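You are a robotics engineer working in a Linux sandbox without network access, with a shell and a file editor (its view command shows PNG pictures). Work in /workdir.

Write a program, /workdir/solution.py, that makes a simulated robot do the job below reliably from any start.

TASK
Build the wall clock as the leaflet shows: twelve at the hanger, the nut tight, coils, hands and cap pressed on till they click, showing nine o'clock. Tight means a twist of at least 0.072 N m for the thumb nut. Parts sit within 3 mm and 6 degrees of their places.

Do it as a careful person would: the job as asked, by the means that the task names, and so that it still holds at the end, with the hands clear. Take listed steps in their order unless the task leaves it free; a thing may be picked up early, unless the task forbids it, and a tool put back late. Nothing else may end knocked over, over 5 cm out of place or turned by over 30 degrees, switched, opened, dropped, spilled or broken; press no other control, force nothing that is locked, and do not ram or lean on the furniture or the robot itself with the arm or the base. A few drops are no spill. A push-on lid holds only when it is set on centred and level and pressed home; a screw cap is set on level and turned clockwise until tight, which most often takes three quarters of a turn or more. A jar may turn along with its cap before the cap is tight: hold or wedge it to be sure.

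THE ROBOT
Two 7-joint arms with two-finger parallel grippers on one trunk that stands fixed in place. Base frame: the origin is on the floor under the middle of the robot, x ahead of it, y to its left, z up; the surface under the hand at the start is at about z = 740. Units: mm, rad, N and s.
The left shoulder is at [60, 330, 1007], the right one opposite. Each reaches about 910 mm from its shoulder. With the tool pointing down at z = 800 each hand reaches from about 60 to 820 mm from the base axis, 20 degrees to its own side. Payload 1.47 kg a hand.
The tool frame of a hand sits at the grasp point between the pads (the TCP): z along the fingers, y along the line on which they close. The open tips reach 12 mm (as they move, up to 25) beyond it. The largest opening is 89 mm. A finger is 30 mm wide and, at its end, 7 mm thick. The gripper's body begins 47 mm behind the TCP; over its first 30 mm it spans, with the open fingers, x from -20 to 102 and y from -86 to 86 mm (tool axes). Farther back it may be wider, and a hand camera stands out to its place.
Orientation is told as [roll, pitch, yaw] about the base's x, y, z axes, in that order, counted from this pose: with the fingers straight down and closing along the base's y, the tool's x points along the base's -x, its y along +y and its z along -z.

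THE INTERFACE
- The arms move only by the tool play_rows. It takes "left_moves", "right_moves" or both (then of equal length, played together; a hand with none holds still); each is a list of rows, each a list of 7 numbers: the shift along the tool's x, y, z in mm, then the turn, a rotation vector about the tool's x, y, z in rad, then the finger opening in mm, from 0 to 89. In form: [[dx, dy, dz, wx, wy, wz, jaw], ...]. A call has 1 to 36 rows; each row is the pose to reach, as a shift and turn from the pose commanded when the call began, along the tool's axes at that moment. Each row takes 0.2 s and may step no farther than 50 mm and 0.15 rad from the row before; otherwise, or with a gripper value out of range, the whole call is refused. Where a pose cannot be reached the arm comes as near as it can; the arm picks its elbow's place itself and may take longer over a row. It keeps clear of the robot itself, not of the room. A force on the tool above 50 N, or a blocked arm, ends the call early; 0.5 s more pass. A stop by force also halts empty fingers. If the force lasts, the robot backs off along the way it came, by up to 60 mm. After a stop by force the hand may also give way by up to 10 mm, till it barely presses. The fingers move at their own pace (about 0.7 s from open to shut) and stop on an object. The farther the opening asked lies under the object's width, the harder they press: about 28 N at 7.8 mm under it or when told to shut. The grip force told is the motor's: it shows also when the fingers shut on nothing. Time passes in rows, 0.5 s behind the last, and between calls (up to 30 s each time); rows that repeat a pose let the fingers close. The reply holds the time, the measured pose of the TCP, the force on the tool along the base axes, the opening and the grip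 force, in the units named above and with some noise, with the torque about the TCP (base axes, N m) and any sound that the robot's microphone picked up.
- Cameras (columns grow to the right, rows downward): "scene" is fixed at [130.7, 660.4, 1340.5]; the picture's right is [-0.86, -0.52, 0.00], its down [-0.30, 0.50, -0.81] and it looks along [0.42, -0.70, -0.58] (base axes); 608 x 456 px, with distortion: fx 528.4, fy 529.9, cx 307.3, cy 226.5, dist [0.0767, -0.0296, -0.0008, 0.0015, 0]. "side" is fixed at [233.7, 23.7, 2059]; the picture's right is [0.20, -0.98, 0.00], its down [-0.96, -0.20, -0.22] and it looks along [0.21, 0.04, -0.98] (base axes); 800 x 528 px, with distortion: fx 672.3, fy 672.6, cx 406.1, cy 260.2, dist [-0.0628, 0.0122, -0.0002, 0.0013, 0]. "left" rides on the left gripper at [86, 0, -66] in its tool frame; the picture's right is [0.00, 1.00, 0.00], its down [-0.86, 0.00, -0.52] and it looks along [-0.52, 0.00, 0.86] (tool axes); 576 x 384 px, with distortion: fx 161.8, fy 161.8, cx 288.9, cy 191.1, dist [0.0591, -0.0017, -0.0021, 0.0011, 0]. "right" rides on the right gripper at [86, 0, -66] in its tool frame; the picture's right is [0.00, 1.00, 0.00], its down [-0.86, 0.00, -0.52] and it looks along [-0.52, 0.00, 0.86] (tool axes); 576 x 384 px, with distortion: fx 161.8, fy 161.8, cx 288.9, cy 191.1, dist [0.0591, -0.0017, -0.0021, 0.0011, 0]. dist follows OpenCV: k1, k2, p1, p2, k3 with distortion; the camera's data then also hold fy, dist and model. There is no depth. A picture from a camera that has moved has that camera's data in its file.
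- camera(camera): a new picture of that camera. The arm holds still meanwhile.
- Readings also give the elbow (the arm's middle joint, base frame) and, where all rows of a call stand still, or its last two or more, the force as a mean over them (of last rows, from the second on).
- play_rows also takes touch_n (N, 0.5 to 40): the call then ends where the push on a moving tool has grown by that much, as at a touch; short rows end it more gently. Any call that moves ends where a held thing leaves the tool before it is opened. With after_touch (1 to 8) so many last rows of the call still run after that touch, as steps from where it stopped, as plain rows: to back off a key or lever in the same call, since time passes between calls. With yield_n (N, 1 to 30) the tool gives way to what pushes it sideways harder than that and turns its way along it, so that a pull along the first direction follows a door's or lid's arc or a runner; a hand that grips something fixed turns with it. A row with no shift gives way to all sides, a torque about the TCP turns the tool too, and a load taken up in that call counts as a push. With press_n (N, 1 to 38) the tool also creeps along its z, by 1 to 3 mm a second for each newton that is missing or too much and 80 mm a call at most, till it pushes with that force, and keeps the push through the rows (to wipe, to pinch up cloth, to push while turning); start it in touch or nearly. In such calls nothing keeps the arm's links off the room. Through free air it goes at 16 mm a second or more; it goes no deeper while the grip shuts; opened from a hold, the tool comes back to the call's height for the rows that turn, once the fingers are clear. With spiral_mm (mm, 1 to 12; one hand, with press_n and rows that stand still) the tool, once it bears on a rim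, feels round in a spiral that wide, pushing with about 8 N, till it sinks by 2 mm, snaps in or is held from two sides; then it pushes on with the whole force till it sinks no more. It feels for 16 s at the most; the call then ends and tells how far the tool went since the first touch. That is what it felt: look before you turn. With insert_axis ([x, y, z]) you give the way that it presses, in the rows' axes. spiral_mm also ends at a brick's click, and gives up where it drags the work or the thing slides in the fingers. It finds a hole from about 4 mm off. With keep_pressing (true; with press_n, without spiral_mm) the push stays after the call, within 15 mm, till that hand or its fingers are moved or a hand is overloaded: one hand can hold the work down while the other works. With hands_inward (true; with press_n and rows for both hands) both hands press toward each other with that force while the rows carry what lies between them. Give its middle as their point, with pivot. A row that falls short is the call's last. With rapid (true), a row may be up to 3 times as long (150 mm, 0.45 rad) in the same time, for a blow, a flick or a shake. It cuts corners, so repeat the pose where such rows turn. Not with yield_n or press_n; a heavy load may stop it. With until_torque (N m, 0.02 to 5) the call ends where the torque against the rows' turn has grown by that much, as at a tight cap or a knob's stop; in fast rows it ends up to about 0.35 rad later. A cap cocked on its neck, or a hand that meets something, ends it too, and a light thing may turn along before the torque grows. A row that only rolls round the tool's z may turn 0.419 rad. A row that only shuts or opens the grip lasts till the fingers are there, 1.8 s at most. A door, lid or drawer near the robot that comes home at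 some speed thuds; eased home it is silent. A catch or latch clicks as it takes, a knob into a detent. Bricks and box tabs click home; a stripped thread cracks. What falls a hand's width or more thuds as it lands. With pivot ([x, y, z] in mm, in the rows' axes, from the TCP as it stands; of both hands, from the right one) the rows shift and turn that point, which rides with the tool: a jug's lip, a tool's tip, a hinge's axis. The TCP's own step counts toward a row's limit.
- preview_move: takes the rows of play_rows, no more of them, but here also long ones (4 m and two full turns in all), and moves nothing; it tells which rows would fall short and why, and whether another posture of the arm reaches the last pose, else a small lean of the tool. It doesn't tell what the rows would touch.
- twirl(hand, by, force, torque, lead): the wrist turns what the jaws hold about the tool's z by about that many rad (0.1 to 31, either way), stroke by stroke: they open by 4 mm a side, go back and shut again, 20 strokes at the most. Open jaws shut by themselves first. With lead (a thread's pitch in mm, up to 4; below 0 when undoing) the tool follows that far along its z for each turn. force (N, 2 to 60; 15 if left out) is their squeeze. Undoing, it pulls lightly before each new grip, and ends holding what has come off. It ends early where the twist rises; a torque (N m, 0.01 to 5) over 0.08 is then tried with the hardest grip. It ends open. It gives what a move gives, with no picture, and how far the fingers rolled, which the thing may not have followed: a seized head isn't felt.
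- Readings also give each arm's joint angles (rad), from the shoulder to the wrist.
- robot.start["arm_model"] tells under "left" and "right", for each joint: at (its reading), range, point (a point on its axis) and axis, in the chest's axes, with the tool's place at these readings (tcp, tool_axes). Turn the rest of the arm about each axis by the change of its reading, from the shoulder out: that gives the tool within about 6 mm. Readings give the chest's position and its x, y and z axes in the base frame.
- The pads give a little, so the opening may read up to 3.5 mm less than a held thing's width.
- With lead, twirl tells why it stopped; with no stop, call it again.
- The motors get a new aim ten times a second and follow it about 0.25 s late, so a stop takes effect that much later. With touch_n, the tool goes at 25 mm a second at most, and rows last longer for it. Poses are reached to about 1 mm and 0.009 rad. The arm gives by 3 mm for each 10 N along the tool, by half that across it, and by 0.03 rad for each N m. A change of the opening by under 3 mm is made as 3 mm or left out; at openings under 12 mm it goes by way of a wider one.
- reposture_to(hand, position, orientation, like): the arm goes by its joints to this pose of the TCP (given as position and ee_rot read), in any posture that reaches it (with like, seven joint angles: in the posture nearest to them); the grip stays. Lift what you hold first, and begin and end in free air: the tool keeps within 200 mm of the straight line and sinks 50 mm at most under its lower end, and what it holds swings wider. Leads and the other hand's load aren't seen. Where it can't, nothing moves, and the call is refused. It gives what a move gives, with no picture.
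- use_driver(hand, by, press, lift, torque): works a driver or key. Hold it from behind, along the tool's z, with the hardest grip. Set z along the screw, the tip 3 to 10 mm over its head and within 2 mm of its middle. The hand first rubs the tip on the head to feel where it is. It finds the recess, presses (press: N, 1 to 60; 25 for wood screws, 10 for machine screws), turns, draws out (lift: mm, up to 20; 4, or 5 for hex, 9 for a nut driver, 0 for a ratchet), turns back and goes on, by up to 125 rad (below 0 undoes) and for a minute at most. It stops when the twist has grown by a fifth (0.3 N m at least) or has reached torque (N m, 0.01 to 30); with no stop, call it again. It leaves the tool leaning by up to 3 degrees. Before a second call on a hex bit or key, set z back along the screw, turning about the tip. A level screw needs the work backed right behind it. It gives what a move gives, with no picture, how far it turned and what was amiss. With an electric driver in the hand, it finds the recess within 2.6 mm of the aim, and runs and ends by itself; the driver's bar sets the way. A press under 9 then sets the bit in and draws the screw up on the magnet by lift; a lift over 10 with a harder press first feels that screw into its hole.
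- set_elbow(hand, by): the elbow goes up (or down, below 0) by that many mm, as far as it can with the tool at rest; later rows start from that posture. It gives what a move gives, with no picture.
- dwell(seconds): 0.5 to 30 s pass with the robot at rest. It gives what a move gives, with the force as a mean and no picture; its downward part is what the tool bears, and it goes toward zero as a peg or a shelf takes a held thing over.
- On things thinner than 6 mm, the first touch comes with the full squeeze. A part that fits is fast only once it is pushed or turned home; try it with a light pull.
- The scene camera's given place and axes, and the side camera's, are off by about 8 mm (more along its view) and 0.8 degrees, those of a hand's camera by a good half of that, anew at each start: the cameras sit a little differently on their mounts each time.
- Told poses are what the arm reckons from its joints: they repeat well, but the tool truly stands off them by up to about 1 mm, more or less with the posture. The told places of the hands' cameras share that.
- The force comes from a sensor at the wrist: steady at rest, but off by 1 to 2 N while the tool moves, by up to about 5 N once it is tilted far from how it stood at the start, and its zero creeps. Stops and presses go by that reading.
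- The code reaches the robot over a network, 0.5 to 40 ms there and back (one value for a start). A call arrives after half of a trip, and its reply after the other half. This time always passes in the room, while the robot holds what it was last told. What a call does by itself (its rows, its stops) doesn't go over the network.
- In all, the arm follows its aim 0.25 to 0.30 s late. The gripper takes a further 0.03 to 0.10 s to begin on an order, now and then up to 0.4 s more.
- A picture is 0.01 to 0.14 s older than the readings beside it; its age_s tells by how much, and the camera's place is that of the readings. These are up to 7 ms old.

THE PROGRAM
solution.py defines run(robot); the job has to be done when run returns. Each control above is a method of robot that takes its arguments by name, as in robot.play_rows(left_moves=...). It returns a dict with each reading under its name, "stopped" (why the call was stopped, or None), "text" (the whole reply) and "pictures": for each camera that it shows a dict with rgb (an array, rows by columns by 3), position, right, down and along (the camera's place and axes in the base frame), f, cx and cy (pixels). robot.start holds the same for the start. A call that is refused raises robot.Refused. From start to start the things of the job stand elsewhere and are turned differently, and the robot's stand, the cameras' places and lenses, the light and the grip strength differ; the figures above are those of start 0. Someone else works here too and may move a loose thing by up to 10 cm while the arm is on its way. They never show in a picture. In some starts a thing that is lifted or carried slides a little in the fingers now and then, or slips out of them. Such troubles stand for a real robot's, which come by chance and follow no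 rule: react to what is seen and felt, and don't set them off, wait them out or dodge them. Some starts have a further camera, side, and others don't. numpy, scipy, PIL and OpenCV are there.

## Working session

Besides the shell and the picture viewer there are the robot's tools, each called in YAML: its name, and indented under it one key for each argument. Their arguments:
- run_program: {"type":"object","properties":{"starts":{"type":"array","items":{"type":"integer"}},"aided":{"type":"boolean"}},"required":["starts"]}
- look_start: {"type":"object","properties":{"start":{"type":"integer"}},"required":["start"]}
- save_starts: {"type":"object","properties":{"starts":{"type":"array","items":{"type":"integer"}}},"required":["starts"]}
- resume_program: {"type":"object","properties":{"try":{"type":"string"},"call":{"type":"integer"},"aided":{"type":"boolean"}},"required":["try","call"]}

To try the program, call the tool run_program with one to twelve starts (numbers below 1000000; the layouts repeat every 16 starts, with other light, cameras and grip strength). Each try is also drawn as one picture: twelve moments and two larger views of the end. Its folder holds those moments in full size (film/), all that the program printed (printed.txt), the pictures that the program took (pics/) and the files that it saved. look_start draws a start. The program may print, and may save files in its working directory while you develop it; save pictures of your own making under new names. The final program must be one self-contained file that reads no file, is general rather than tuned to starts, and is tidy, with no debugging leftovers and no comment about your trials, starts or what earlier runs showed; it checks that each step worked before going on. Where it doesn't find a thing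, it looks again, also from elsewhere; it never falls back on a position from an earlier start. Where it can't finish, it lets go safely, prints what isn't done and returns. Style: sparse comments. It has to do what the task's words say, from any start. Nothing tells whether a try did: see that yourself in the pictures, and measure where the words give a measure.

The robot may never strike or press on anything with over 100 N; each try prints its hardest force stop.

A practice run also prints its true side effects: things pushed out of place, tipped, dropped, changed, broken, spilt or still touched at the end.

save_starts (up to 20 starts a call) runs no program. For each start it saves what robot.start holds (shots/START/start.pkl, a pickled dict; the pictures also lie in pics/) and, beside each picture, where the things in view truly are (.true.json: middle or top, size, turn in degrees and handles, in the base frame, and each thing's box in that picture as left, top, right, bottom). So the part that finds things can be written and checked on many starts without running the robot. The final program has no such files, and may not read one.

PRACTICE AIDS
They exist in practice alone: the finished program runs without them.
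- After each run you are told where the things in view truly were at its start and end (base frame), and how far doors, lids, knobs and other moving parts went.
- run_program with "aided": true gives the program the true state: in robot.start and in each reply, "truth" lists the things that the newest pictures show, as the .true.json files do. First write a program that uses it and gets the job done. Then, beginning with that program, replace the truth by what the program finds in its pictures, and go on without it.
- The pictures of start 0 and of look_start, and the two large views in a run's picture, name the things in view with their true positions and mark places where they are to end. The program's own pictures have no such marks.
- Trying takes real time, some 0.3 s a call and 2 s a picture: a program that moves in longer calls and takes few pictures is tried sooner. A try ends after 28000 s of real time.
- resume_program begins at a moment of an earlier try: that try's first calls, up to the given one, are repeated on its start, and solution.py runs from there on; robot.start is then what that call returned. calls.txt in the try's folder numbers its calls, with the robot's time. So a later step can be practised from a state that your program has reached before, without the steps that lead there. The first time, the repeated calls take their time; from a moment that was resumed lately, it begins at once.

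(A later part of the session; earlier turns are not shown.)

run_program:
  starts: [2001,2000,2003,110,3014,3023,4001,4017,4015,4014]
  aided: true

```text
start 2001: the program ran to its end; ended at 1497 s after 578 calls; force stops 0; side effects: none; picture: runs/050_start2001/film.png
truly, at the start (base frame, mm): clock movement middle [664.0, -41.0, 776.0], turned -80.0 degrees; pink clock face middle [593.0, 335.0, 768.0], turned -140.0 degrees; hour coil middle [431.0, 25.0, 748.0], turned 21.0 degrees; hour coil middle [407.0, -21.0, 748.0], turned -117.0 degrees; hour coil middle [535.0, 25.0, 760.0], turned -141.0 degrees; hour coil middle [543.0, -45.0, 760.0], turned -90.0 degrees; thumb nut middle [504.0, -164.0, 744.0], turned -23.0 degrees; hour hand middle [587.0, -19.0, 755.0], turned 127.0 degrees; minute hand middle [674.0, -149.0, 751.0], turned -51.0 degrees; pearl cap middle [455.0, -81.0, 758.0], turned 63.0 degrees; clock case middle [571.0, 140.0, 769.0], turned -90.0 degrees; green work board middle [593.0, 140.0, 757.0], turned -90.0 degrees
truly, at the end (base frame, mm): clock movement middle [549.0, 141.0, 785.0], turned -91.0 degrees; pink clock face middle [557.0, 141.0, 782.0], turned -91.0 degrees; hour coil middle [497.0, 142.0, 788.0], turned -125.0 degrees; hour coil middle [556.0, 81.0, 788.0], turned -159.0 degrees; hour coil middle [617.0, 140.0, 788.0], turned -121.0 degrees; hour coil middle [558.0, 201.0, 788.0], turned 44.0 degrees; thumb nut middle [557.0, 141.0, 784.0], turned 110.0 degrees; hour hand middle [557.0, 154.0, 793.0], turned -92.0 degrees; minute hand middle [577.0, 141.0, 801.0], turned -91.0 degrees; pearl cap middle [557.0, 141.0, 810.0], turned 103.0 degrees; clock case middle [570.0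, 141.0, 769.0], turned -91.0 degrees
#301 Once more, as the nut slides over the thread, so it is upside down
#453 Once more, as the grip missed the minute hand
#576 The clock is built.

start 2000: the program ran to its end; ended at 1452 s after 559 calls; force stops 0; side effects: none; picture: runs/050_start2000/film.png
truly, at the start (base frame, mm): clock movement middle [706.0, -112.0, 776.0], turned 91.0 degrees; pink clock face middle [593.0, 285.0, 768.0], turned -140.0 degrees; hour coil middle [438.0, 20.0, 748.0], turned -64.0 degrees; hour coil middle [426.0, -100.0, 747.0], turned -155.0 degrees; hour coil middle [543.0, -35.0, 760.0], turned -90.0 degrees; hour coil middle [543.0, -95.0, 760.0], turned -90.0 degrees; thumb nut middle [519.0, -138.0, 756.0], turned 101.0 degrees; hour hand middle [610.0, -72.0, 755.0], turned -98.0 degrees; minute hand middle [638.0, -193.0, 755.0], turned -141.0 degrees; pearl cap middle [361.0, -47.0, 746.0], turned -148.0 degrees; clock case middle [571.0, 90.0, 769.0], turned -90.0 degrees; green work board middle [593.0, 90.0, 757.0], turned -90.0 degrees
truly, at the end (base frame, mm): clock movement middle [548.0, 91.0, 785.0], turned -91.0 degrees; pink clock face middle [557.0, 91.0, 782.0], turned -90.0 degrees; hour coil middle [497.0, 92.0, 788.0], turned 126.0 degrees; hour coil middle [556.0, 31.0, 788.0], turned 21.0 degrees; hour coil middle [617.0, 90.0, 788.0], turned -68.0 degrees; hour coil middle [557.0, 151.0, 788.0], turned 44.0 degrees; thumb nut middle [556.0, 91.0, 784.0], turned 102.0 degrees; hour hand middle [556.0, 104.0, 793.0], turned -88.0 degrees; minute hand middle [576.0, 91.0, 801.0], turned -90.0 degrees; pearl cap middle [556.0, 91.0, 810.0], turned -140.0 degrees
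#318 Once more, as the coil slipped in the fingers
#557 The clock is built.

start 2003: the program ran to its end; ended at 1708 s after 645 calls; force stops 0; side effects: none; picture: runs/050_start2003/film.png
truly, at the start (base frame, mm): clock movement middle [817.0, 176.0, 776.0], turned -86.0 degrees; pink clock face middle [693.0, 335.0, 768.0], turned -140.0 degrees; hour coil middle [525.0, 58.0, 748.0], turned 79.0 degrees; hour coil middle [532.0, -9.0, 747.0], turned -73.0 degrees; hour coil middle [632.0, 11.0, 760.0], turned -135.0 degrees; hour coil middle [643.0, -45.0, 760.0], turned -90.0 degrees; thumb nut middle [643.0, -105.0, 756.0], turned -90.0 degrees; hour hand middle [697.0, -7.0, 755.0], turned -92.0 degrees; minute hand middle [741.0, -123.0, 755.0], turned -68.0 degrees; pearl cap middle [427.0, -25.0, 746.0], turned 21.0 degrees; clock case middle [671.0, 140.0, 769.0], turned -90.0 degrees; green work board middle [693.0, 140.0, 757.0], turned -90.0 degrees
truly, at the end (base frame, mm): clock movement middle [650.0, 142.0, 785.0], turned -91.0 degrees; pink clock face middle [657.0, 142.0, 782.0], turned -91.0 degrees; hour coil middle [657.0, 82.0, 788.0], turned 21.0 degrees; hour coil middle [598.0, 143.0, 788.0], turned -132.0 degrees; hour coil middle [659.0, 202.0, 788.0], turned -23.0 degrees; hour coil middle [718.0, 141.0, 788.0], turned -69.0 degrees; thumb nut middle [658.0, 142.0, 784.0], turned -151.0 degrees; hour hand middle [658.0, 155.0, 793.0], turned -90.0 degrees; minute hand middle [678.0, 142.0, 801.0], turned -91.0 degrees; pearl cap middle [658.0, 142.0, 810.0], turned 51.0 degrees
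#264 Once more, as the coil slipped in the fingers
#377 Once more, as the nut slipped in the fingers
#408 Once more, as the nut slipped in the fingers
#643 The clock is built.

start 110: the program ran to its end; ended at 1580 s after 622 calls; force stops 0; side effects: none; picture: runs/050_start110/film.png
truly, at the start (base frame, mm): clock movement middle [772.0, -14.0, 776.0], turned -9.0 degrees; pink clock face middle [643.0, 335.0, 768.0], turned -140.0 degrees; hour coil middle [538.0, 15.0, 760.0], turned -90.0 degrees; hour coil middle [552.0, -33.0, 760.0], turned 8.0 degrees; hour coil middle [593.0, 15.0, 760.0], turned -90.0 degrees; hour coil middle [593.0, -45.0, 760.0], turned -90.0 degrees; thumb nut middle [577.0, -85.0, 756.0], turned -77.0 degrees; hour hand middle [711.0, -50.0, 755.0], turned 70.0 degrees; minute hand middle [669.0, -148.0, 752.0], turned 26.0 degrees; pearl cap middle [490.0, -112.0, 746.0], turned -67.0 degrees; clock case middle [621.0, 140.0, 769.0], turned -90.0 degrees; green work board middle [643.0, 140.0, 757.0], turned -90.0 degrees
truly, at the end (base frame, mm): clock movement middle [598.0, 141.0, 785.0], turned -91.0 degrees; pink clock face middle [607.0, 141.0, 782.0], turned -90.0 degrees; hour coil middle [667.0, 140.0, 788.0], turned -67.0 degrees; hour coil middle [547.0, 142.0, 788.0], turned -161.0 degrees; hour coil middle [608.0, 201.0, 788.0], turned 22.0 degrees; hour coil middle [606.0, 81.0, 788.0], turned -158.0 degrees; thumb nut middle [606.0, 141.0, 784.0], turned -70.0 degrees; hour hand middle [607.0, 153.0, 793.0], turned -91.0 degrees; minute hand middle [626.0, 140.0, 801.0], turned -92.0 degrees; pearl cap middle [606.0, 141.0, 810.0], turned -83.0 degrees
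#134 Once more, as the face has slid in the fingers
#352 Once more, as the nut slipped in the fingers
#379 Once more, as the nut slipped in the fingers
#463 Once more, as the hour hand slipped in the fingers
#620 The clock is built.

start 3014: the program ran to its end; ended at 1515 s after 574 calls; force stops 0; side effects: none; picture: runs/050_start3014/film.png
truly, at the start (base frame, mm): clock movement middle [717.0, -24.0, 776.0], turned 175.0 degrees; pink clock face middle [643.0, 335.0, 768.0], turned -140.0 degrees; hour coil middle [478.0, 85.0, 748.0], turned 75.0 degrees; hour coil middle [517.0, -16.0, 760.0], turned 160.0 degrees; hour coil middle [563.0, 20.0, 760.0], turned -180.0 degrees; hour coil middle [593.0, -45.0, 760.0], turned -90.0 degrees; thumb nut middle [593.0, -105.0, 756.0], turned -90.0 degrees; hour hand middle [660.0, -22.0, 755.0], turned -98.0 degrees; minute hand middle [636.0, -101.0, 755.0], turned -149.0 degrees; pearl cap middle [552.0, -164.0, 746.0], turned -73.0 degrees; clock case middle [621.0, 140.0, 769.0], turned -90.0 degrees; green work board middle [643.0, 140.0, 757.0], turned -90.0 degrees
truly, at the end (base frame, mm): clock movement middle [598.0, 139.0, 785.0], turned -90.0 degrees; pink clock face middle [606.0, 140.0, 782.0], turned -90.0 degrees; hour coil middle [606.0, 200.0, 788.0], turned -157.0 degrees; hour coil middle [666.0, 140.0, 788.0], turned -164.0 degrees; hour coil middle [606.0, 80.0, 788.0], turned 113.0 degrees; hour coil middle [546.0, 140.0, 788.0], turned 112.0 degrees; thumb nut middle [606.0, 139.0, 784.0], turned -120.0 degrees; hour hand middle [606.0, 152.0, 793.0], turned -89.0 degrees; minute hand middle [626.0, 140.0, 801.0], turned -88.0 degrees; pearl cap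 middle [606.0, 139.0, 810.0], turned -126.0 degrees
#142 Once more, as the face doesn't go on
#503 Once more, as the cap isn't felt where it was seen
#572 The clock is built.

start 3023: the program ran to its end; ended at 1475 s after 564 calls; force stops 0; side effects: none; picture: runs/050_start3023/film.png
truly, at the start (base frame, mm): clock movement middle [656.0, -66.0, 776.0], turned 106.0 degrees; pink clock face middle [593.0, 335.0, 768.0], turned -140.0 degrees; hour coil middle [488.0, 15.0, 760.0], turned -90.0 degrees; hour coil middle [458.0, -27.0, 760.0], turned 101.0 degrees; hour coil middle [543.0, 15.0, 760.0], turned -90.0 degrees; hour coil middle [513.0, -45.0, 760.0], turned -120.0 degrees; thumb nut middle [543.0, -105.0, 756.0], turned -90.0 degrees; hour hand middle [587.0, -31.0, 755.0], turned -48.0 degrees; minute hand middle [665.0, -147.0, 745.0], turned -98.0 degrees; pearl cap middle [465.0, -81.0, 758.0], turned -56.0 degrees; clock case middle [571.0, 140.0, 769.0], turned -90.0 degrees; green work board middle [593.0, 140.0, 757.0], turned -90.0 degrees
truly, at the end (base frame, mm): clock movement middle [548.0, 142.0, 785.0], turned -91.0 degrees; pink clock face middle [557.0, 142.0, 782.0], turned -90.0 degrees; hour coil middle [558.0, 201.0, 788.0], turned 21.0 degrees; hour coil middle [617.0, 141.0, 788.0], turned 150.0 degrees; hour coil middle [497.0, 142.0, 788.0], turned 112.0 degrees; hour coil middle [557.0, 81.0, 788.0], turned -158.0 degrees; thumb nut middle [556.0, 142.0, 784.0], turned -3.0 degrees; hour hand middle [556.0, 154.0, 793.0], turned -90.0 degrees; minute hand middle [576.0, 142.0, 801.0], turned -90.0 degrees; pearl cap middle [556.0, 142.0, 810.0], turned -24.0 degrees; clock case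 middle [570.0, 141.0, 769.0], turned -90.0 degrees
#434 Once more, as the grip missed the minute hand
#562 The clock is built.

start 4001: the program ran to its end; ended at 1552 s after 600 calls; force stops 0; side effects: none; picture: runs/050_start4001/film.png
truly, at the start (base frame, mm): clock movement middle [664.0, -41.0, 776.0], turned -80.0 degrees; pink clock face middle [593.0, 335.0, 768.0], turned -140.0 degrees; hour coil middle [431.0, 25.0, 748.0], turned 21.0 degrees; hour coil middle [407.0, -21.0, 748.0], turned -117.0 degrees; hour coil middle [535.0, 25.0, 760.0], turned -141.0 degrees; hour coil middle [543.0, -45.0, 760.0], turned -90.0 degrees; thumb nut middle [504.0, -164.0, 744.0], turned -23.0 degrees; hour hand middle [587.0, -19.0, 755.0], turned 127.0 degrees; minute hand middle [674.0, -149.0, 751.0], turned -51.0 degrees; pearl cap middle [455.0, -81.0, 758.0], turned 63.0 degrees; clock case middle [571.0, 140.0, 769.0], turned -90.0 degrees; green work board middle [593.0, 140.0, 757.0], turned -90.0 degrees
truly, at the end (base frame, mm): clock movement middle [549.0, 142.0, 785.0], turned -92.0 degrees; pink clock face middle [557.0, 141.0, 782.0], turned -90.0 degrees; hour coil middle [556.0, 82.0, 788.0], turned -36.0 degrees; hour coil middle [497.0, 142.0, 788.0], turned 111.0 degrees; hour coil middle [617.0, 141.0, 788.0], turned -116.0 degrees; hour coil middle [558.0, 202.0, 788.0], turned 44.0 degrees; thumb nut middle [557.0, 142.0, 784.0], turned 45.0 degrees; hour hand middle [557.0, 154.0, 793.0], turned -90.0 degrees; minute hand middle [577.0, 142.0, 801.0], turned -90.0 degrees; pearl cap middle [557.0, 142.0, 810.0], turned 94.0 degrees; clock case middle [570.0, 141.0, 769.0], turned -91.0 degrees
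#288 Once more, as the nut slides over the thread, so it is upside down
#368 Once more, as the nut slipped in the fingers
#598 The clock is built.

start 4017: the program ran to its end; ended at 1519 s after 594 calls; force stops 0; side effects: none; picture: runs/050_start4017/film.png
truly, at the start (base frame, mm): clock movement middle [664.0, -41.0, 776.0], turned -80.0 degrees; pink clock face middle [593.0, 335.0, 768.0], turned -140.0 degrees; hour coil middle [431.0, 25.0, 748.0], turned 21.0 degrees; hour coil middle [407.0, -21.0, 748.0], turned -117.0 degrees; hour coil middle [535.0, 25.0, 760.0], turned -141.0 degrees; hour coil middle [543.0, -45.0, 760.0], turned -90.0 degrees; thumb nut middle [504.0, -164.0, 744.0], turned -23.0 degrees; hour hand middle [587.0, -19.0, 755.0], turned 127.0 degrees; minute hand middle [674.0, -149.0, 751.0], turned -51.0 degrees; pearl cap middle [455.0, -81.0, 758.0], turned 63.0 degrees; clock case middle [571.0, 140.0, 769.0], turned -90.0 degrees; green work board middle [593.0, 140.0, 757.0], turned -90.0 degrees
truly, at the end (base frame, mm): clock movement middle [548.0, 141.0, 785.0], turned -91.0 degrees; pink clock face middle [556.0, 141.0, 782.0], turned -90.0 degrees; hour coil middle [556.0, 80.0, 788.0], turned -80.0 degrees; hour coil middle [496.0, 141.0, 788.0], turned 111.0 degrees; hour coil middle [557.0, 200.0, 788.0], turned -24.0 degrees; hour coil middle [616.0, 140.0, 788.0], turned -46.0 degrees; thumb nut middle [556.0, 141.0, 784.0], turned -101.0 degrees; hour hand middle [556.0, 153.0, 793.0], turned -91.0 degrees; minute hand middle [576.0, 141.0, 801.0], turned -90.0 degrees; pearl cap middle [556.0, 141.0, 810.0], turned 95.0 degrees; clock case middle [569.0, 140.0, 769.0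], turned -90.0 degrees
#317 Once more, as the nut slides over the thread, so it is upside down
#321 Once more, as the nut slipped in the fingers
#592 The clock is built.

start 4015: the program ran to its end; ended at 1355 s after 524 calls; force stops 0; side effects: none; picture: runs/050_start4015/film.png
truly, at the start (base frame, mm): clock movement middle [656.0, -66.0, 776.0], turned 106.0 degrees; pink clock face middle [593.0, 335.0, 768.0], turned -140.0 degrees; hour coil middle [488.0, 15.0, 760.0], turned -90.0 degrees; hour coil middle [458.0, -27.0, 760.0], turned 101.0 degrees; hour coil middle [543.0, 15.0, 760.0], turned -90.0 degrees; hour coil middle [513.0, -45.0, 760.0], turned -120.0 degrees; thumb nut middle [543.0, -105.0, 756.0], turned -90.0 degrees; hour hand middle [587.0, -31.0, 755.0], turned -48.0 degrees; minute hand middle [665.0, -147.0, 745.0], turned -98.0 degrees; pearl cap middle [465.0, -81.0, 758.0], turned -56.0 degrees; clock case middle [571.0, 140.0, 769.0], turned -90.0 degrees; green work board middle [593.0, 140.0, 757.0], turned -90.0 degrees
truly, at the end (base frame, mm): clock movement middle [547.0, 141.0, 785.0], turned -90.0 degrees; pink clock face middle [555.0, 141.0, 782.0], turned -90.0 degrees; hour coil middle [556.0, 200.0, 788.0], turned 23.0 degrees; hour coil middle [616.0, 140.0, 788.0], turned 158.0 degrees; hour coil middle [496.0, 140.0, 788.0], turned 112.0 degrees; hour coil middle [556.0, 80.0, 788.0], turned -142.0 degrees; thumb nut middle [555.0, 141.0, 784.0], turned -68.0 degrees; hour hand middle [555.0, 153.0, 793.0], turned -90.0 degrees; minute hand middle [575.0, 141.0, 801.0], turned -90.0 degrees; pearl cap middle [555.0, 141.0, 810.0], turned -28.0 degrees; clock case middle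 [569.0, 140.0, 769.0], turned -90.0 degrees
#522 The clock is built.

start 4014: the program ran to its end; ended at 1460 s after 556 calls; force stops 0; side effects: none; picture: runs/050_start4014/film.png
truly, at the start (base frame, mm): clock movement middle [772.0, -14.0, 776.0], turned -9.0 degrees; pink clock face middle [643.0, 335.0, 768.0], turned -140.0 degrees; hour coil middle [538.0, 15.0, 760.0], turned -90.0 degrees; hour coil middle [552.0, -33.0, 760.0], turned 8.0 degrees; hour coil middle [593.0, 15.0, 760.0], turned -90.0 degrees; hour coil middle [593.0, -45.0, 760.0], turned -90.0 degrees; thumb nut middle [577.0, -85.0, 756.0], turned -77.0 degrees; hour hand middle [711.0, -50.0, 755.0], turned 70.0 degrees; minute hand middle [669.0, -148.0, 752.0], turned 26.0 degrees; pearl cap middle [490.0, -112.0, 746.0], turned -67.0 degrees; clock case middle [621.0, 140.0, 769.0], turned -90.0 degrees
truly, at the end (base frame, mm): clock movement middle [599.0, 141.0, 785.0], turned -90.0 degrees; pink clock face middle [606.0, 141.0, 782.0], turned -90.0 degrees; hour coil middle [667.0, 140.0, 788.0], turned -68.0 degrees; hour coil middle [607.0, 200.0, 788.0], turned 111.0 degrees; hour coil middle [547.0, 141.0, 788.0], turned 113.0 degrees; hour coil middle [606.0, 80.0, 788.0], turned -157.0 degrees; thumb nut middle [607.0, 141.0, 784.0], turned -72.0 degrees; hour hand middle [607.0, 154.0, 793.0], turned -91.0 degrees; minute hand middle [627.0, 141.0, 801.0], turned -90.0 degrees; pearl cap middle [607.0, 141.0, 810.0], turned -82.0 degrees
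#554 The clock is built.
```

```bash
cd /workdir && ls && cat mk.sh && wc -l p*.py && ls runs | tail -20
```

```text
__pycache__
ba.py
bak_final
cal0.pkl
cal0.py
cal1.pkl
cal1.py
cal2.py
cands.pkl
chk.py
clean.py
core.py
dev2.py
devlog.py
e.py
e1.py
e2.py
e3.py
e4.py
e5.py
ev.sh
f1.py
film.py
final_ends.png
fix1.py
fix2.py
fix3.py
fix4.py
fix5.py
fix6.py
h.py
h2.pkl
h3.pkl
h4.pkl
h5.pkl
hands.pkl
hs.sh
hs2.sh
kin.py
lay.py
lg.sh
lib0.py
mk.sh
mkres.py
mounts.pkl
o1.txt
o2.txt
old1
old2
p1_base.py
p2_shapes.py
p3_view.py
p4_arm.py
p5_find.py
p6_bench.py
p6_read.py
p7_job.py
pics
q1.py
q2.py
q3.py
q4.py
q5.py
q6.py
q7.py
q8.py
q9.py
r_new.pkl
r_old.pkl
reg.sh
reg.txt
restore.py
runs
s1.py
s10.py
s11.py
s12.py
s13.py
s14.py
s15.py
s16.py
s17.py
s18.py
s19.py
s2.py
s20.py
s21.py
s22.py
s23.py
s24.py
s25.py
s26.py
s27.py
s28.py
s29.py
s3.py
s30.py
s31.py
s32.py
s33.py
s34.py
s35.py
s36.py
s37.py
s38.py
s39.py
s4.py
s40.py
s41.py
s41old.py
s42.py
s43.py
s44.py
s45.py
s46.py
s5.py
s6.py
s7.py
s8.py
s9.py
seq.py
shots
solution.py
start0
sub.py
t2.py
t3.py
t3old.py
tools.py
v
wrapl.py
x1.py
x2.py
x3.py
x4.py
x5.py
x6.py
#!/bin/sh
cd /workdir
cat p1_base.py p2_shapes.py p3_view.py p4_arm.py p5_find.py p6_bench.py p6_read.py p7_job.py > clean.py
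if [ "$1" = final ]; then cp clean.py solution.py; else cat clean.py $1 dev2.py devlog.py > solution.py; fi
python3 -m py_compile solution.py
  120 p1_base.py
  170 p2_shapes.py
  170 p3_view.py
  160 p4_arm.py
  291 p5_find.py
  348 p6_bench.py
  162 p6_read.py
  525 p7_job.py
 1946 total
048_start2003
048_start3012
048_start3014
048_start3022
048_start3023
049_start100
049_start110
049_start111
049_start2001
049_start3012
050_start110
050_start2000
050_start2001
050_start2003
050_start3014
050_start3023
050_start4001
050_start4014
050_start4015
050_start4017
```

```bash
cd /workdir && cat p7_job.py
```

```text
OVERVIEW = ((610, 260), (610, 20), (490, -130), (470, 90), (490, 330))
SURVEY = {"right": ((-145, -330), (-5, -200), (35, -330)), "left": ((5, 90), (-205, -20), (-205, -220), (100, -60))}
FARTHER_SURVEY = {"right": ((-250, -420), (-60, -120)), "left": ((-190, 190), (60, 260), (-150, 400), (50, 420))}
# Over the face's underside: where a part's foot ends, and how much higher it may stand once it has found its post.
SEATS = {"coil": (4, 3.0), "nut": (4, 6.8), "hour": (13, 3.0), "minute": (20.5, 3.5), "cap": (28.4, 2.5)}
# For a push with the finger tips: their opening, and the height of the part.
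PUSHES = {"coil": (2, 16.4), "hour": (7.5, 6.8), "minute": (5.5, 6.7), "cap": (2, 11.5)}
SHAFT_PLACE = (CASE_FLOOR - FACE_SEAT) * UP


class Job:
    def __init__(self, robot):
        self.robot, self.bench = robot, Bench()
        self.arms = self.left, self.right = Arm(robot, "left"), Arm(robot, "right")
        self.busy, self.offered, self.nut_top, self.misses, self.doubts = None, False, UP, [], 0

    def go(self, arm, p, axes, jaw=None):
        if self.busy not in (None, arm):
            self.park(self.busy)
        self.busy = arm
        arm.travel(p, axes, self.bench.peaks(), jaw)

    def park(self, arm):
        """The last stretch goes by the joints, which keeps the elbow from swinging out."""
        arm.travel(PARKED[arm.side] + vec(170, 0, 0), tool_axes(0), self.bench.peaks())
        arm.fold()

    def nearer(self, place):
        left, right = (apart(place, arm.shoulder) for arm in self.arms)
        return self.left if left < max(700, right + 20) else self.right

    def look_around(self, arm, target, count, offset=0.0, farther=1.0):
        outward = bearing(target - arm.shoulder)
        sides = outward + (np.arange(count) + 0.5 + offset) * 2 * math.pi / count - math.pi
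        poses = [pose for pose in (self.bench.vantage(arm, target, side, farther) for side in sides) if pose]
        poses.sort(key=lambda pose: wrap(bearing(pose[1][:, 0]) - outward),
                   reverse=wrap(bearing(arm.axes[:, 0]) - outward) > 0)
        views = []
        for p, axes in poses if len(poses) > 1 else ():
            self.go(arm, p, axes, 89)
            views.append(arm.look())
        return views

    def look_down(self, arm, eye, azimuth, tilt=0.0):
        for turn in (0, 30, -30, 60, -60, 100, -100):
            axes = tool_axes(azimuth + rad(turn), tilt)
            if arm.chain.posture(eye - axes @ LENS_PLACE, axes) is not None:
                self.go(arm, eye - axes @ LENS_PLACE, axes, 89)
                return [arm.look()]
        return []

    def prepare(self):
        for arm in self.arms[::-1]:
            arm.fold()
        views = self.overview()
        for arm, aside in ((self.right, -440), (self.left, 380)):
            self.go(arm, vec(500, self.bench.board.p[1] + aside, 830), tool_axes(0), 89)
            arm.finger_views = [arm.look()]
            arm.grip(30)
            arm.finger_views.append(arm.look())
            arm.grip(89)
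            arm.mount = calibrate(arm.mount, arm.finger_views)
        for view in views:
            view.set_mount(self.left.mount)
        read_overview(self.bench, views)
        self.sight_face(recalibrate=True)
        self.survey()
        return True

    def overview(self, least=2, ignored=()):
        views = []
        for count, (x, y) in enumerate(OVERVIEW, 1):
            views += self.look_down(self.left, vec(x, y, 1080), 0, rad(35))
            if count >= least and read_overview(self.bench, views, ignored):
                return views
        raise Trouble("the work board, the case or the face isn't in sight")

    def survey(self, wide=False):
        views = []
        for arm in self.arms if self.busy is self.left else self.arms[::-1]:
            for x, y in SURVEY[arm.side] + FARTHER_SURVEY[arm.side] * wide:
                views += self.look_down(arm, self.bench.board.world(vec(x, y, 200)),
                                        rad(70 if arm is self.left else -80))
        read_survey(self.bench, views)

    def confirm(self, body, least):
        """What keeps turning up in the same place may only be hard to see, so a little less is asked each time."""
        self.doubts = self.doubts + 1 if body.score < least * 0.9 ** min(self.doubts, 3) else 0
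        if self.doubts:
            self.overview()
            raise Trouble(f"the {NAMES[body.kind]} isn't where it was seen")

    def sight_face(self, recalibrate=False):
        arm, face = self.left, self.bench.face
        views = self.look_around(arm, face.world(4 * UP), 4, farther=1.25)
        dial = find_dial(face, views) if views else Body("dial", face.p)
        self.confirm(dial, 0.28)
        if recalibrate and dial.tilt < rad(3):
            level = min((TABLE, BOARD_TOP, BOARD_TOP + NEST_PLACE[2]), key=lambda level: abs(level - dial.p[2]))
            dial = Body("dial", vec(*dial.p[:2], level), spin(UP * dial.yaw))
            arm.mount = calibrate(arm.mount, arm.finger_views, dial, views)
            fit(dial, views, (1.5, 1, 0.8))
        face.p, face.axes = dial.p, dial.axes

    def sight_case(self):
        case, others = self.bench.case, [self.bench.movement] if self.bench.movement else []
        views = self.look_around(self.left, case.p + 20 * UP, 4, farther=1.15)
        self.confirm(fit(slide(case, views, grid(8, 1), others), views, freedom=FLAT, others=others), 0.2)
        return views

    def sight_post(self, pin):
        """Measures where the clock stands, from around one of its pins or else its shaft."""
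        clock = self.bench.face
        views = self.look_around(self.left, clock.world(22 * UP if pin is None else pin + 8 * UP), 3)
        self.confirm(fit(slide(clock, views, grid(5, 1)), views, (2.5, 1.5, 1), FLAT), 0.2)
        return Body("shaft", clock.world(SHAFT_PLACE)) if pin is None else Body("pin", clock.world(pin)), views

    def leads(self, kind, sweep):
        """Places where such a part may lie; those that have led to nothing come last."""
        if kind == "movement":
            return [self.bench.movement.middle] if self.bench.movement else []

        def doubt(spot):
            return spot.unlike[kind] + 2 * sum(missed == kind and apart(spot.p, place) < 15
                                               for missed, place in self.misses)

        likely = sorted((spot for spot in self.bench.spots if spot.unlike[kind] < 4 + 1.5 * sweep), key=doubt)
        return [spot.p for spot in likely[:1 + 2 * sweep]]

    def find(self, kind):
        for sweep in range(4):
            if sweep and kind == "movement":
                self.overview(len(OVERVIEW), [place for missed, place in self.misses if missed == kind and sweep == 2])
            elif sweep:
                self.survey(wide=sweep > 1)
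            for place in self.leads(kind, sweep):
                self.misses.append((kind, place))
                body = self.examine(kind, place, sweep)
                if body:
                    self.misses.pop()
                    return body
        raise Unfinished(f"no {NAMES[kind]} was found")

    def examine(self, kind, place, sweep):
        bench, arm, views = self.bench, self.nearer(place), []
        for count, offset, sure in ((4, 0.0, 1.0 if kind == "cap" else 0.46), (3, 0.2, 0.0)):
            target = vec(*place[:2], bench.level_at(place) + 5)
            views += self.look_around(arm, target, count, offset, 1.3 if kind == "movement" else 1.0)
            places = views and ([place] if kind == "movement" else update_spots(bench, views, kind, place))
            if not places:
                return None
            poses = next(filter(None, (identify(bench, kind, place, views, sweep) for place in places)), None)
            place = poses[0].middle if poses else places[0]
            if poses and poses[0].score > sure:
                if kind == "movement":
                    bench.movement = poses[0]
                return self.feel_cap(poses) if kind == "cap" and poses[0].tilt < rad(100) else poses[0]
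        return None

    def feel_cap(self, poses):
        """A cap that lies aslant looks much like an upright one, but stands higher."""
        plan = plan_feeling(self.bench, self.arms, poses[0])
        if not plan:
            return poses[0]
        arm, places, axes = plan
        self.go(arm, places[0] + 20 * UP, axes, 4)
        heights = []
        for place, low in zip(places, (6, -3)):
            arm.move(place + 20 * UP, step=10)
            heights.append(low + arm.lower(place + low * UP, 9, 2.5, 0.3))
            arm.move(place + 20 * UP, step=6)
        height = heights[0] - heights[1]
        if not 8.5 < height < 15:
            raise Trouble("the cap isn't felt where it was seen")
        return next(pose for pose in poses if (pose.tilt < LEVEL) == (height < 11.25))

    def seize(self, arm, body, p, axes, jaw, width):
        """Comes down on the part, looking once more that it is still there, and shuts the fingers."""
        closing, name = axes[:, 1], NAMES[body.kind]
        rise = unit(UP - closing * closing[2])
        self.go(arm, p + (36 if body.kind == "movement" else 24) * rise, axes, jaw)
        check = fit(body.copy(), [arm.look()], (2, 1.2, 0.8), SHIFTS[:2])
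        if check.score < (0.1 if body.kind == "cap" else 0.2) or np.linalg.norm(check.p - body.p) > 2.5:
            raise Trouble(f"the {name} has moved")
        if arm.lower(p) > 2.5:
            self.bench.snags.append((p, closing))
            raise Trouble(f"something is in the way of the fingers at the {name}")
        if arm.stopped:
            arm.move(arm.p + 0.7 * rise)
        arm.grip(0)
        if abs(arm.width - width) > 2.5:
            arm.grip(jaw)
            raise Trouble(f"the grip missed the {name}")
        arm.held, arm.held_width = body.within(arm.p, arm.axes), arm.width
        return rise

    def grasp(self, arm, grasp):
        rise = self.seize(arm, grasp.body, grasp.p, grasp.axes, grasp.jaw, grasp.width)
        arm.held.p[1] -= arm.held.world(grasp.point)[1]
        self.bench.spots = self.bench.other_spots(grasp.body)
        if grasp.body is self.bench.movement:
            self.bench.movement = None
        return rise

    def take(self, arm, grasp):
        rise = self.grasp(arm, grasp)
        arm.move(arm.aim + 20 * rise, step=8)

    def release(self, arm, opening=6.0):
        body, arm.held = arm.carried, None
        arm.grip(arm.width + opening)
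        arm.move(arm.aim + 45 * UP, step=12)
        return body

    def nest(self, yaw):
        return Body("dial", self.bench.board.world(NEST_PLACE), spin(UP * yaw))

    def laying_pose(self, arm):
        bench, kind = self.bench, arm.held.kind
        if kind == "dial":
            return tool_for(arm.held, self.nest(arm.carried.yaw))
        stages = bench.stages((self.left, arm), {"movement": 42, "minute": 30, "hour": 22}.get(kind, 12))
        pose = plan_laying(bench, arm, sorted(stages, key=lambda stage: apart(stage, arm.carried.middle) < 25))
        if pose is None:
            raise Unfinished(f"there is no room to lay down the {NAMES[kind]}")
        return pose

    def lay_down(self, arm):
        """Where the part touches down too early, something may lie there, so another place is tried."""
        for last in (arm.held.kind == "dial", True):
            p, axes = self.laying_pose(arm)
            self.go(arm, p + 26 * UP, axes)
            if arm.lower(p - 0.5 * UP, 22, 3) < 6 or last:
                break
            self.bench.spots.append(Spot(vec(*arm.carried.middle[:2], self.bench.level_at(arm.carried.middle))))
            arm.move(p + 40 * UP, step=10)
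        way = toppling(arm.carried) * vec(1, 1, 0)
        if way.any():
            rows = straight((arm.aim, axes), (arm.aim + way, axes), 1.7)[:34]
            arm.play(rows[:1] * 2 + rows, press_n=4.0, insert_axis=(-arm.aim_axes[2]).tolist())
        self.expect(self.release(arm, 10))

    def expect(self, body):
        """Notes about where a part that has left the fingers lies."""
        bench, place = self.bench, vec(*body.middle[:2], self.bench.level_at(body.middle))
        if body.kind == "dial":
            bench.face = Body("face", body.p, body.axes)
        elif body.kind == "movement":
            bench.movement = rough_movement(place)
        else:
            bench.spots.append(Spot(place, LOOKS[body.kind]))
        if body.kind == "nut":
            self.nut_top = body.axes[:, 2]

    def roll(self, body, arm, line, axes):
        self.go(arm, line[0] + 14 * UP, axes, 4)
        down, up = (np.outer(heights, UP) for heights in ((10, 7, 5, 3.5, 2, 1, 0), (0, 1, 2, 4, 8, 16, 30)))
        arm.play([(p, axes) for p in (*(line[0] + down), *line, *(line[-1] + up))], touch_n=14.0)
        self.bench.spots = self.bench.other_spots(body)
        self.expect(Body(body.kind, body.p + (line[-1] - line[0]) / 2, body.axes))

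    def drag(self, body, arm, line, axes):
        self.go(arm, line[0] + 20 * UP, axes, 4)
        arm.lower(line[0] - 2 * UP, 12, 2.5)
        arm.play([(vec(*p[:2], arm.aim[2]), axes) for p in (line[0], line[0], *line, line[-1])], press_n=3.5)
        arm.move(arm.aim + 35 * UP, step=10)
        self.bench.spots = self.bench.other_spots(body)
        self.expect(Body(body.kind, body.p + line[-1] - line[0], body.axes))

    def ferry(self, body, arm, grasp):
        self.take(arm, grasp)
        self.lay_down(arm)

    def fetch(self, kind, goals, body=None):
        """Ends with the part upright in the left hand, after laying it over and nearer as often as need be."""
        for _ in range(7):
            body = body or self.find(kind)
            body = topped(body, self.nut_top) if kind == "nut" else body
            grasp = plan_fitting(self.bench, self.left, body, goals)
            if grasp:
                return self.take(self.left, grasp)
            self.shift(body)
            body = None
        raise Trouble(f"the {NAMES[kind]} won't lie upright")

    def shift(self, body):
        """A shadow next to the part can pass for a neighbour, so in the second round the fingers go by touch there."""
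        means = (plan_rolling, self.roll), (plan_ferry, self.ferry), (plan_dragging, self.drag)
        for count in (2, 3):
            for plan, act in means[:count]:
                way = plan(self.bench, self.arms, body)
                if way:
                    return act(body, *way)
            self.bench.spots = [Spot(spot.p) if apart(spot.p, body.p) < 45 else spot for spot in self.bench.spots]
        self.misses.append((body.kind, body.middle))
        raise Trouble(f"the fingers can't get at the {NAMES[body.kind]}")

    def hover(self, goal, height):
        """Brings the held part over its place and makes sure of how it lies in the fingers."""
        arm, self.offered = self.left, True
        p, axes = tool_for(arm.held, goal)
        self.go(arm, p + height * UP, axes)
        arm.held = held_as_seen(arm.carried, arm.look()).within(arm.p, arm.axes)
        p, axes = tool_for(arm.held, goal)
        arm.move(p + height * UP, axes)
        return p

    def ease_in(self, p, play, slow):
        """Lowers the held part; where it stands on the top of its post, it feels round lightly till it slips on."""
        arm = self.left
        for tried, radius in enumerate((1.0, 1.0, 2.0, 2.0, None)):
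            if arm.lower(p - 1.5 * UP, slow, 3.0) - 1.5 < play + 0.3 * tried:
                return
            if radius:
                level = vec(*p[:2], arm.p[2])
                rows = [level + radius * share * heading(18 * share)
                        for share in np.sqrt(np.linspace(0, 1, 33))] + [level] * 2
                arm.play([(row, arm.aim_axes) for row in rows], press_n=3.0)
                p = vec(*arm.p[:2], p[2])
        raise Trouble(f"the {NAMES[arm.held.kind]} doesn't go on")

    def fit_movement(self):
        bench, views = self.bench, self.sight_case()
        goal = Body("movement", bench.case.p + CASE_FLOOR * UP, bench.case.axes)
        if bench.movement_in:
            bench.movement = seen = fit(goal.copy(), views, others=[bench.case])
            if seen.score > 0.3 and np.linalg.norm(seen.p - goal.p) < 2.5 and seen.tilt < rad(3):
                return True
            bench.movement_in = False
            self.overview()
        self.fetch("movement", [goal])
        self.ease_in(self.hover(goal, 26), 2.0, 20)
        self.release(self.left, 10)
        bench.movement, bench.movement_in = goal, True
        return False

    def carry_face(self, goal):
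        arm, face = self.left, self.bench.face
        self.seize(arm, Body("dial", face.p, face.axes), *plan_pinch(self.bench, arm, goal), 26, 8)
        arm.move(arm.aim + 40 * UP, step=8)
        self.ease_in(self.hover(goal, 46), 2.5, 18)
        self.expect(self.release(arm, 10))

    def fit_face(self):
        bench = self.bench
        self.sight_face()
        face, seat = bench.face, bench.case.p + FACE_SEAT * UP
        if apart(face.p, seat) > 165:
            if not self.offered or self.fit_movement():
                self.carry_face(Body("dial", vec(*bench.movement.p[:2], seat[2]), bench.case.axes))
            return False
        level = abs(face.p[2] - seat[2]) < 2 and face.tilt < rad(1.5)
        if not (level and apart(face.p, seat) < 5 and abs(wrap(face.yaw - bench.case.yaw)) < rad(6)):
            self.carry_face(self.nest(face.yaw))
            return False
        posts = [Body("pin", pin) for pin in PINS] + [Body("shaft", SHAFT_PLACE)]
        bench.face = Body("face", vec(*face.p[:2], seat[2]), spin(UP * face.yaw), face.solids + posts)
        bench.movement, bench.face_on = None, True
        return True

    def fit_small(self, kind, pin=None):
        bench, arm, clock = self.bench, self.left, self.bench.face
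        post, views = self.sight_post(pin)
        level = clock.p[2] + SEATS[kind][0]
        mounted = on_post(kind, vec(*post.p[:2], level), views, clock) if self.offered else None
        if not mounted:
            arm.fastened = False
            fit(slide(post, views, grid(1.5, 0.25), [clock]), views, (1.2, 0.8, 0.8), SHIFTS[:2], [clock])
        seat = vec(*(mounted or post).p[:2], level)
        yaws = clock.yaw + (vec(POINTING[kind]) if kind in POINTING else np.radians(np.arange(0, 360, 15)))
        goals = [Body(kind, seat, spin(UP * yaw)) for yaw in yaws]
        if mounted:
            bench.spots = [spot for spot in bench.spots if apart(spot.p, seat) > 32]
        if arm.fastened and kind in POINTING and abs(wrap(mounted.yaw - yaws[0])) > rad(3.5):
            self.set_hand(mounted, goals[0])
        elif arm.fastened and (kind != "nut" or mounted.p[2] < level + 2.4):
            clock.solids = clock.solids + [Body(kind, seat, mounted.axes).within(clock.p, clock.axes)]
            return True
        elif mounted and kind == "nut" and self.nut_top[2] > 0:
            self.tighten(mounted, goals)
        else:
            self.fetch(kind, goals, mounted)
            self.put_on(goals, (9.6 if pin is not None else 32.4) - SEATS[kind][0])
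        return False

    def put_on(self, goals, post_height):
        arm, kind = self.left, self.left.held.kind
        goal = seat_for(self.bench, arm, arm.held, goals)
        if goal is None:
            raise Trouble(f"the {NAMES[kind]} lies awkwardly in the fingers")
        p = self.hover(goal, post_height + 8)
        self.ease_in(p, SEATS[kind][1], 40)
        if kind == "nut" and arm.p[2] - p[2] < 2.5:
            arm.held = topped(arm.carried, -UP).within(arm.p, arm.axes)
            raise Trouble("the nut slides over the thread, so it is upside down")
        if kind == "nut":
            return self.screw_down(p)
        if not arm.fastened:
            arm.press(22.0)
        self.release(arm)
        if not arm.fastened:
            self.push_home(goal)

    def push_home(self, goal):
        arm, (jaw, height) = self.left, PUSHES[goal.kind]
        p = goal.p + (height + tip_depth(jaw)) * UP
        arm.move(p + 20 * UP, jaw=jaw, step=10, hold=4)
        if arm.lower(p - UP, 10) < 5.5:
            arm.press(32.0)
        arm.move(arm.aim + 40 * UP, step=12)

    def screw_down(self, seated):
        """The tool drifts as it twirls, so it is centred often. A nut that never meets a stop is upside down."""
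        arm, told = self.left, ""
        arm.held = None
        for _ in range(13):
            told += arm.read(self.robot.twirl(hand=arm.side, by=4.8, force=20.0, torque=0.1, lead=0.8))
            arm.grip(33)
            if arm.fastened:
                break
            arm.move(seated + 1.5 * UP, tool_axes(bearing(arm.axes[:, 0])), step=2, hold=1)
        self.nut_top = UP if "stopped" in told else -UP
        arm.move(arm.aim + 45 * UP, step=12)

    def grasp_mounted(self, mounted, goals, grip=None):
        grasp = plan_fitting(self.bench, self.left, mounted, goals, grip)
        if not grasp:
            raise Trouble(f"the fingers can't get at the {NAMES[mounted.kind]}")
        self.grasp(self.left, grasp)

    def tighten(self, nut, goals):
        """Where a tight nut stands too high, the hanger has ridden up on a peg, so the clock is first drawn off it."""
        arm, case, seat = self.left, self.bench.case, goals[0].p
        self.grasp_mounted(nut, goals)
        if arm.fastened:
            seat, axes = vec(*case.p[:2], seat[2]), spin(UP * (case.yaw - self.bench.face.yaw)) @ arm.carried.axes
            for aside in (2.0, -2.0, 0.0):
                arm.move(*tool_for(arm.held, Body("nut", vec(*seat[:2], nut.p[2]) + aside * case.axes[:, 1], axes)),
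                         step=1, hold=1)
        arm.fastened = False
        self.screw_down(tool_for(arm.held, Body("nut", seat, arm.carried.axes))[0])

    def set_hand(self, hand, goal):
        """A clock hand that has clicked on askew is turned by its pointer till it comes free, and then set right."""
        arm, error = self.left, wrap(goal.yaw - hand.yaw)
        self.grasp_mounted(hand, [goal], POINTER_GRIP)
        hub = arm.carried.p

        def swing(start, end):
            yaws = np.linspace(start, end, 2 + int(abs(end - start) / rad(1.5)))
            arm.follow([tool_for(arm.held, Body(hand.kind, hub, spin(UP * yaw))) for yaw in (*yaws, end, end)])
            return end

        yaw = hand.yaw
        while arm.fastened and abs(yaw - hand.yaw) < rad(24):
            yaw = swing(yaw, yaw + math.copysign(rad(3.5), error))
        swing(yaw, hand.yaw + error)
        self.release(arm, 10)

    def recover(self):
        """Lays down what is still held, notes where a lost part fell, and lifts the hand clear."""
        arm, held = self.busy, self.busy and self.busy.held
        if held:
            arm.held = None
            arm.grip(0)
            peaks = self.bench.peaks()
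            at_post = (peaks[apart(peaks, arm.p) < 25, 2] > arm.p[2] - 26).any()
            if not arm.fastened and arm.width > (arm.held_width - 2.5 if at_post else 1.2):
                arm.held, arm.held_width = held, arm.width
            else:
                if not arm.fastened:
                    self.expect(held.riding(arm.p, arm.axes))
                arm.grip(arm.width + 8)
        if arm and arm.aim[2] < 880:
            arm.move(arm.aim + 40 * UP, step=10)
        if arm and arm.balked and not arm.held:
            arm.move(arm.aim + 80 * unit(PARKED[arm.side] - arm.aim), step=20)
        if held and arm.held:
            self.lay_down(arm)
        elif held and held.kind in ("dial", "movement"):
            self.overview(len(OVERVIEW))

    def attempt(self, step, *arguments):
        """A step looks whether its part is in place, and tries to put it there if not."""
        self.offered = self.left.fastened = troubled = False
        self.left.balked, self.right.balked, self.bench.snags = [], [], []
        for _ in range(14):
            try:
                if troubled:
                    self.recover()
                troubled = False
                if step(*arguments):
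                    return
            except (Trouble, self.robot.Refused) as trouble:
                print("Once more, as", trouble)
                troubled = True
        raise Unfinished("it went wrong too often")

    def finish(self):
        for arm in self.arms:
            if arm.held:
                arm.held = None
                arm.lower(vec(*arm.aim[:2], TABLE + 20), 60, 3)
                arm.grip(arm.width + 10)
                arm.move(arm.aim + 45 * UP, step=12)
        if self.busy:
            with contextlib.suppress(Trouble, self.robot.Refused):
                self.park(self.busy)


def run(robot):
    job = Job(robot)
    steps = [("finding the parts", job.prepare), ("movement", job.fit_movement), ("face", job.fit_face)]
    steps += [("coil", job.fit_small, "coil", pin) for pin in PINS]
    steps += [(NAMES[kind], job.fit_small, kind) for kind in ("nut", "hour", "minute", "cap")]
    try:
        while steps:
            job.attempt(*steps[0][1:])
            steps.pop(0)
        print("The clock is built.")
    except Unfinished as reason:
        print(f"Stopped, as {reason}. Not done:", ", ".join(step[0] for step in steps))
    job.finish()
```

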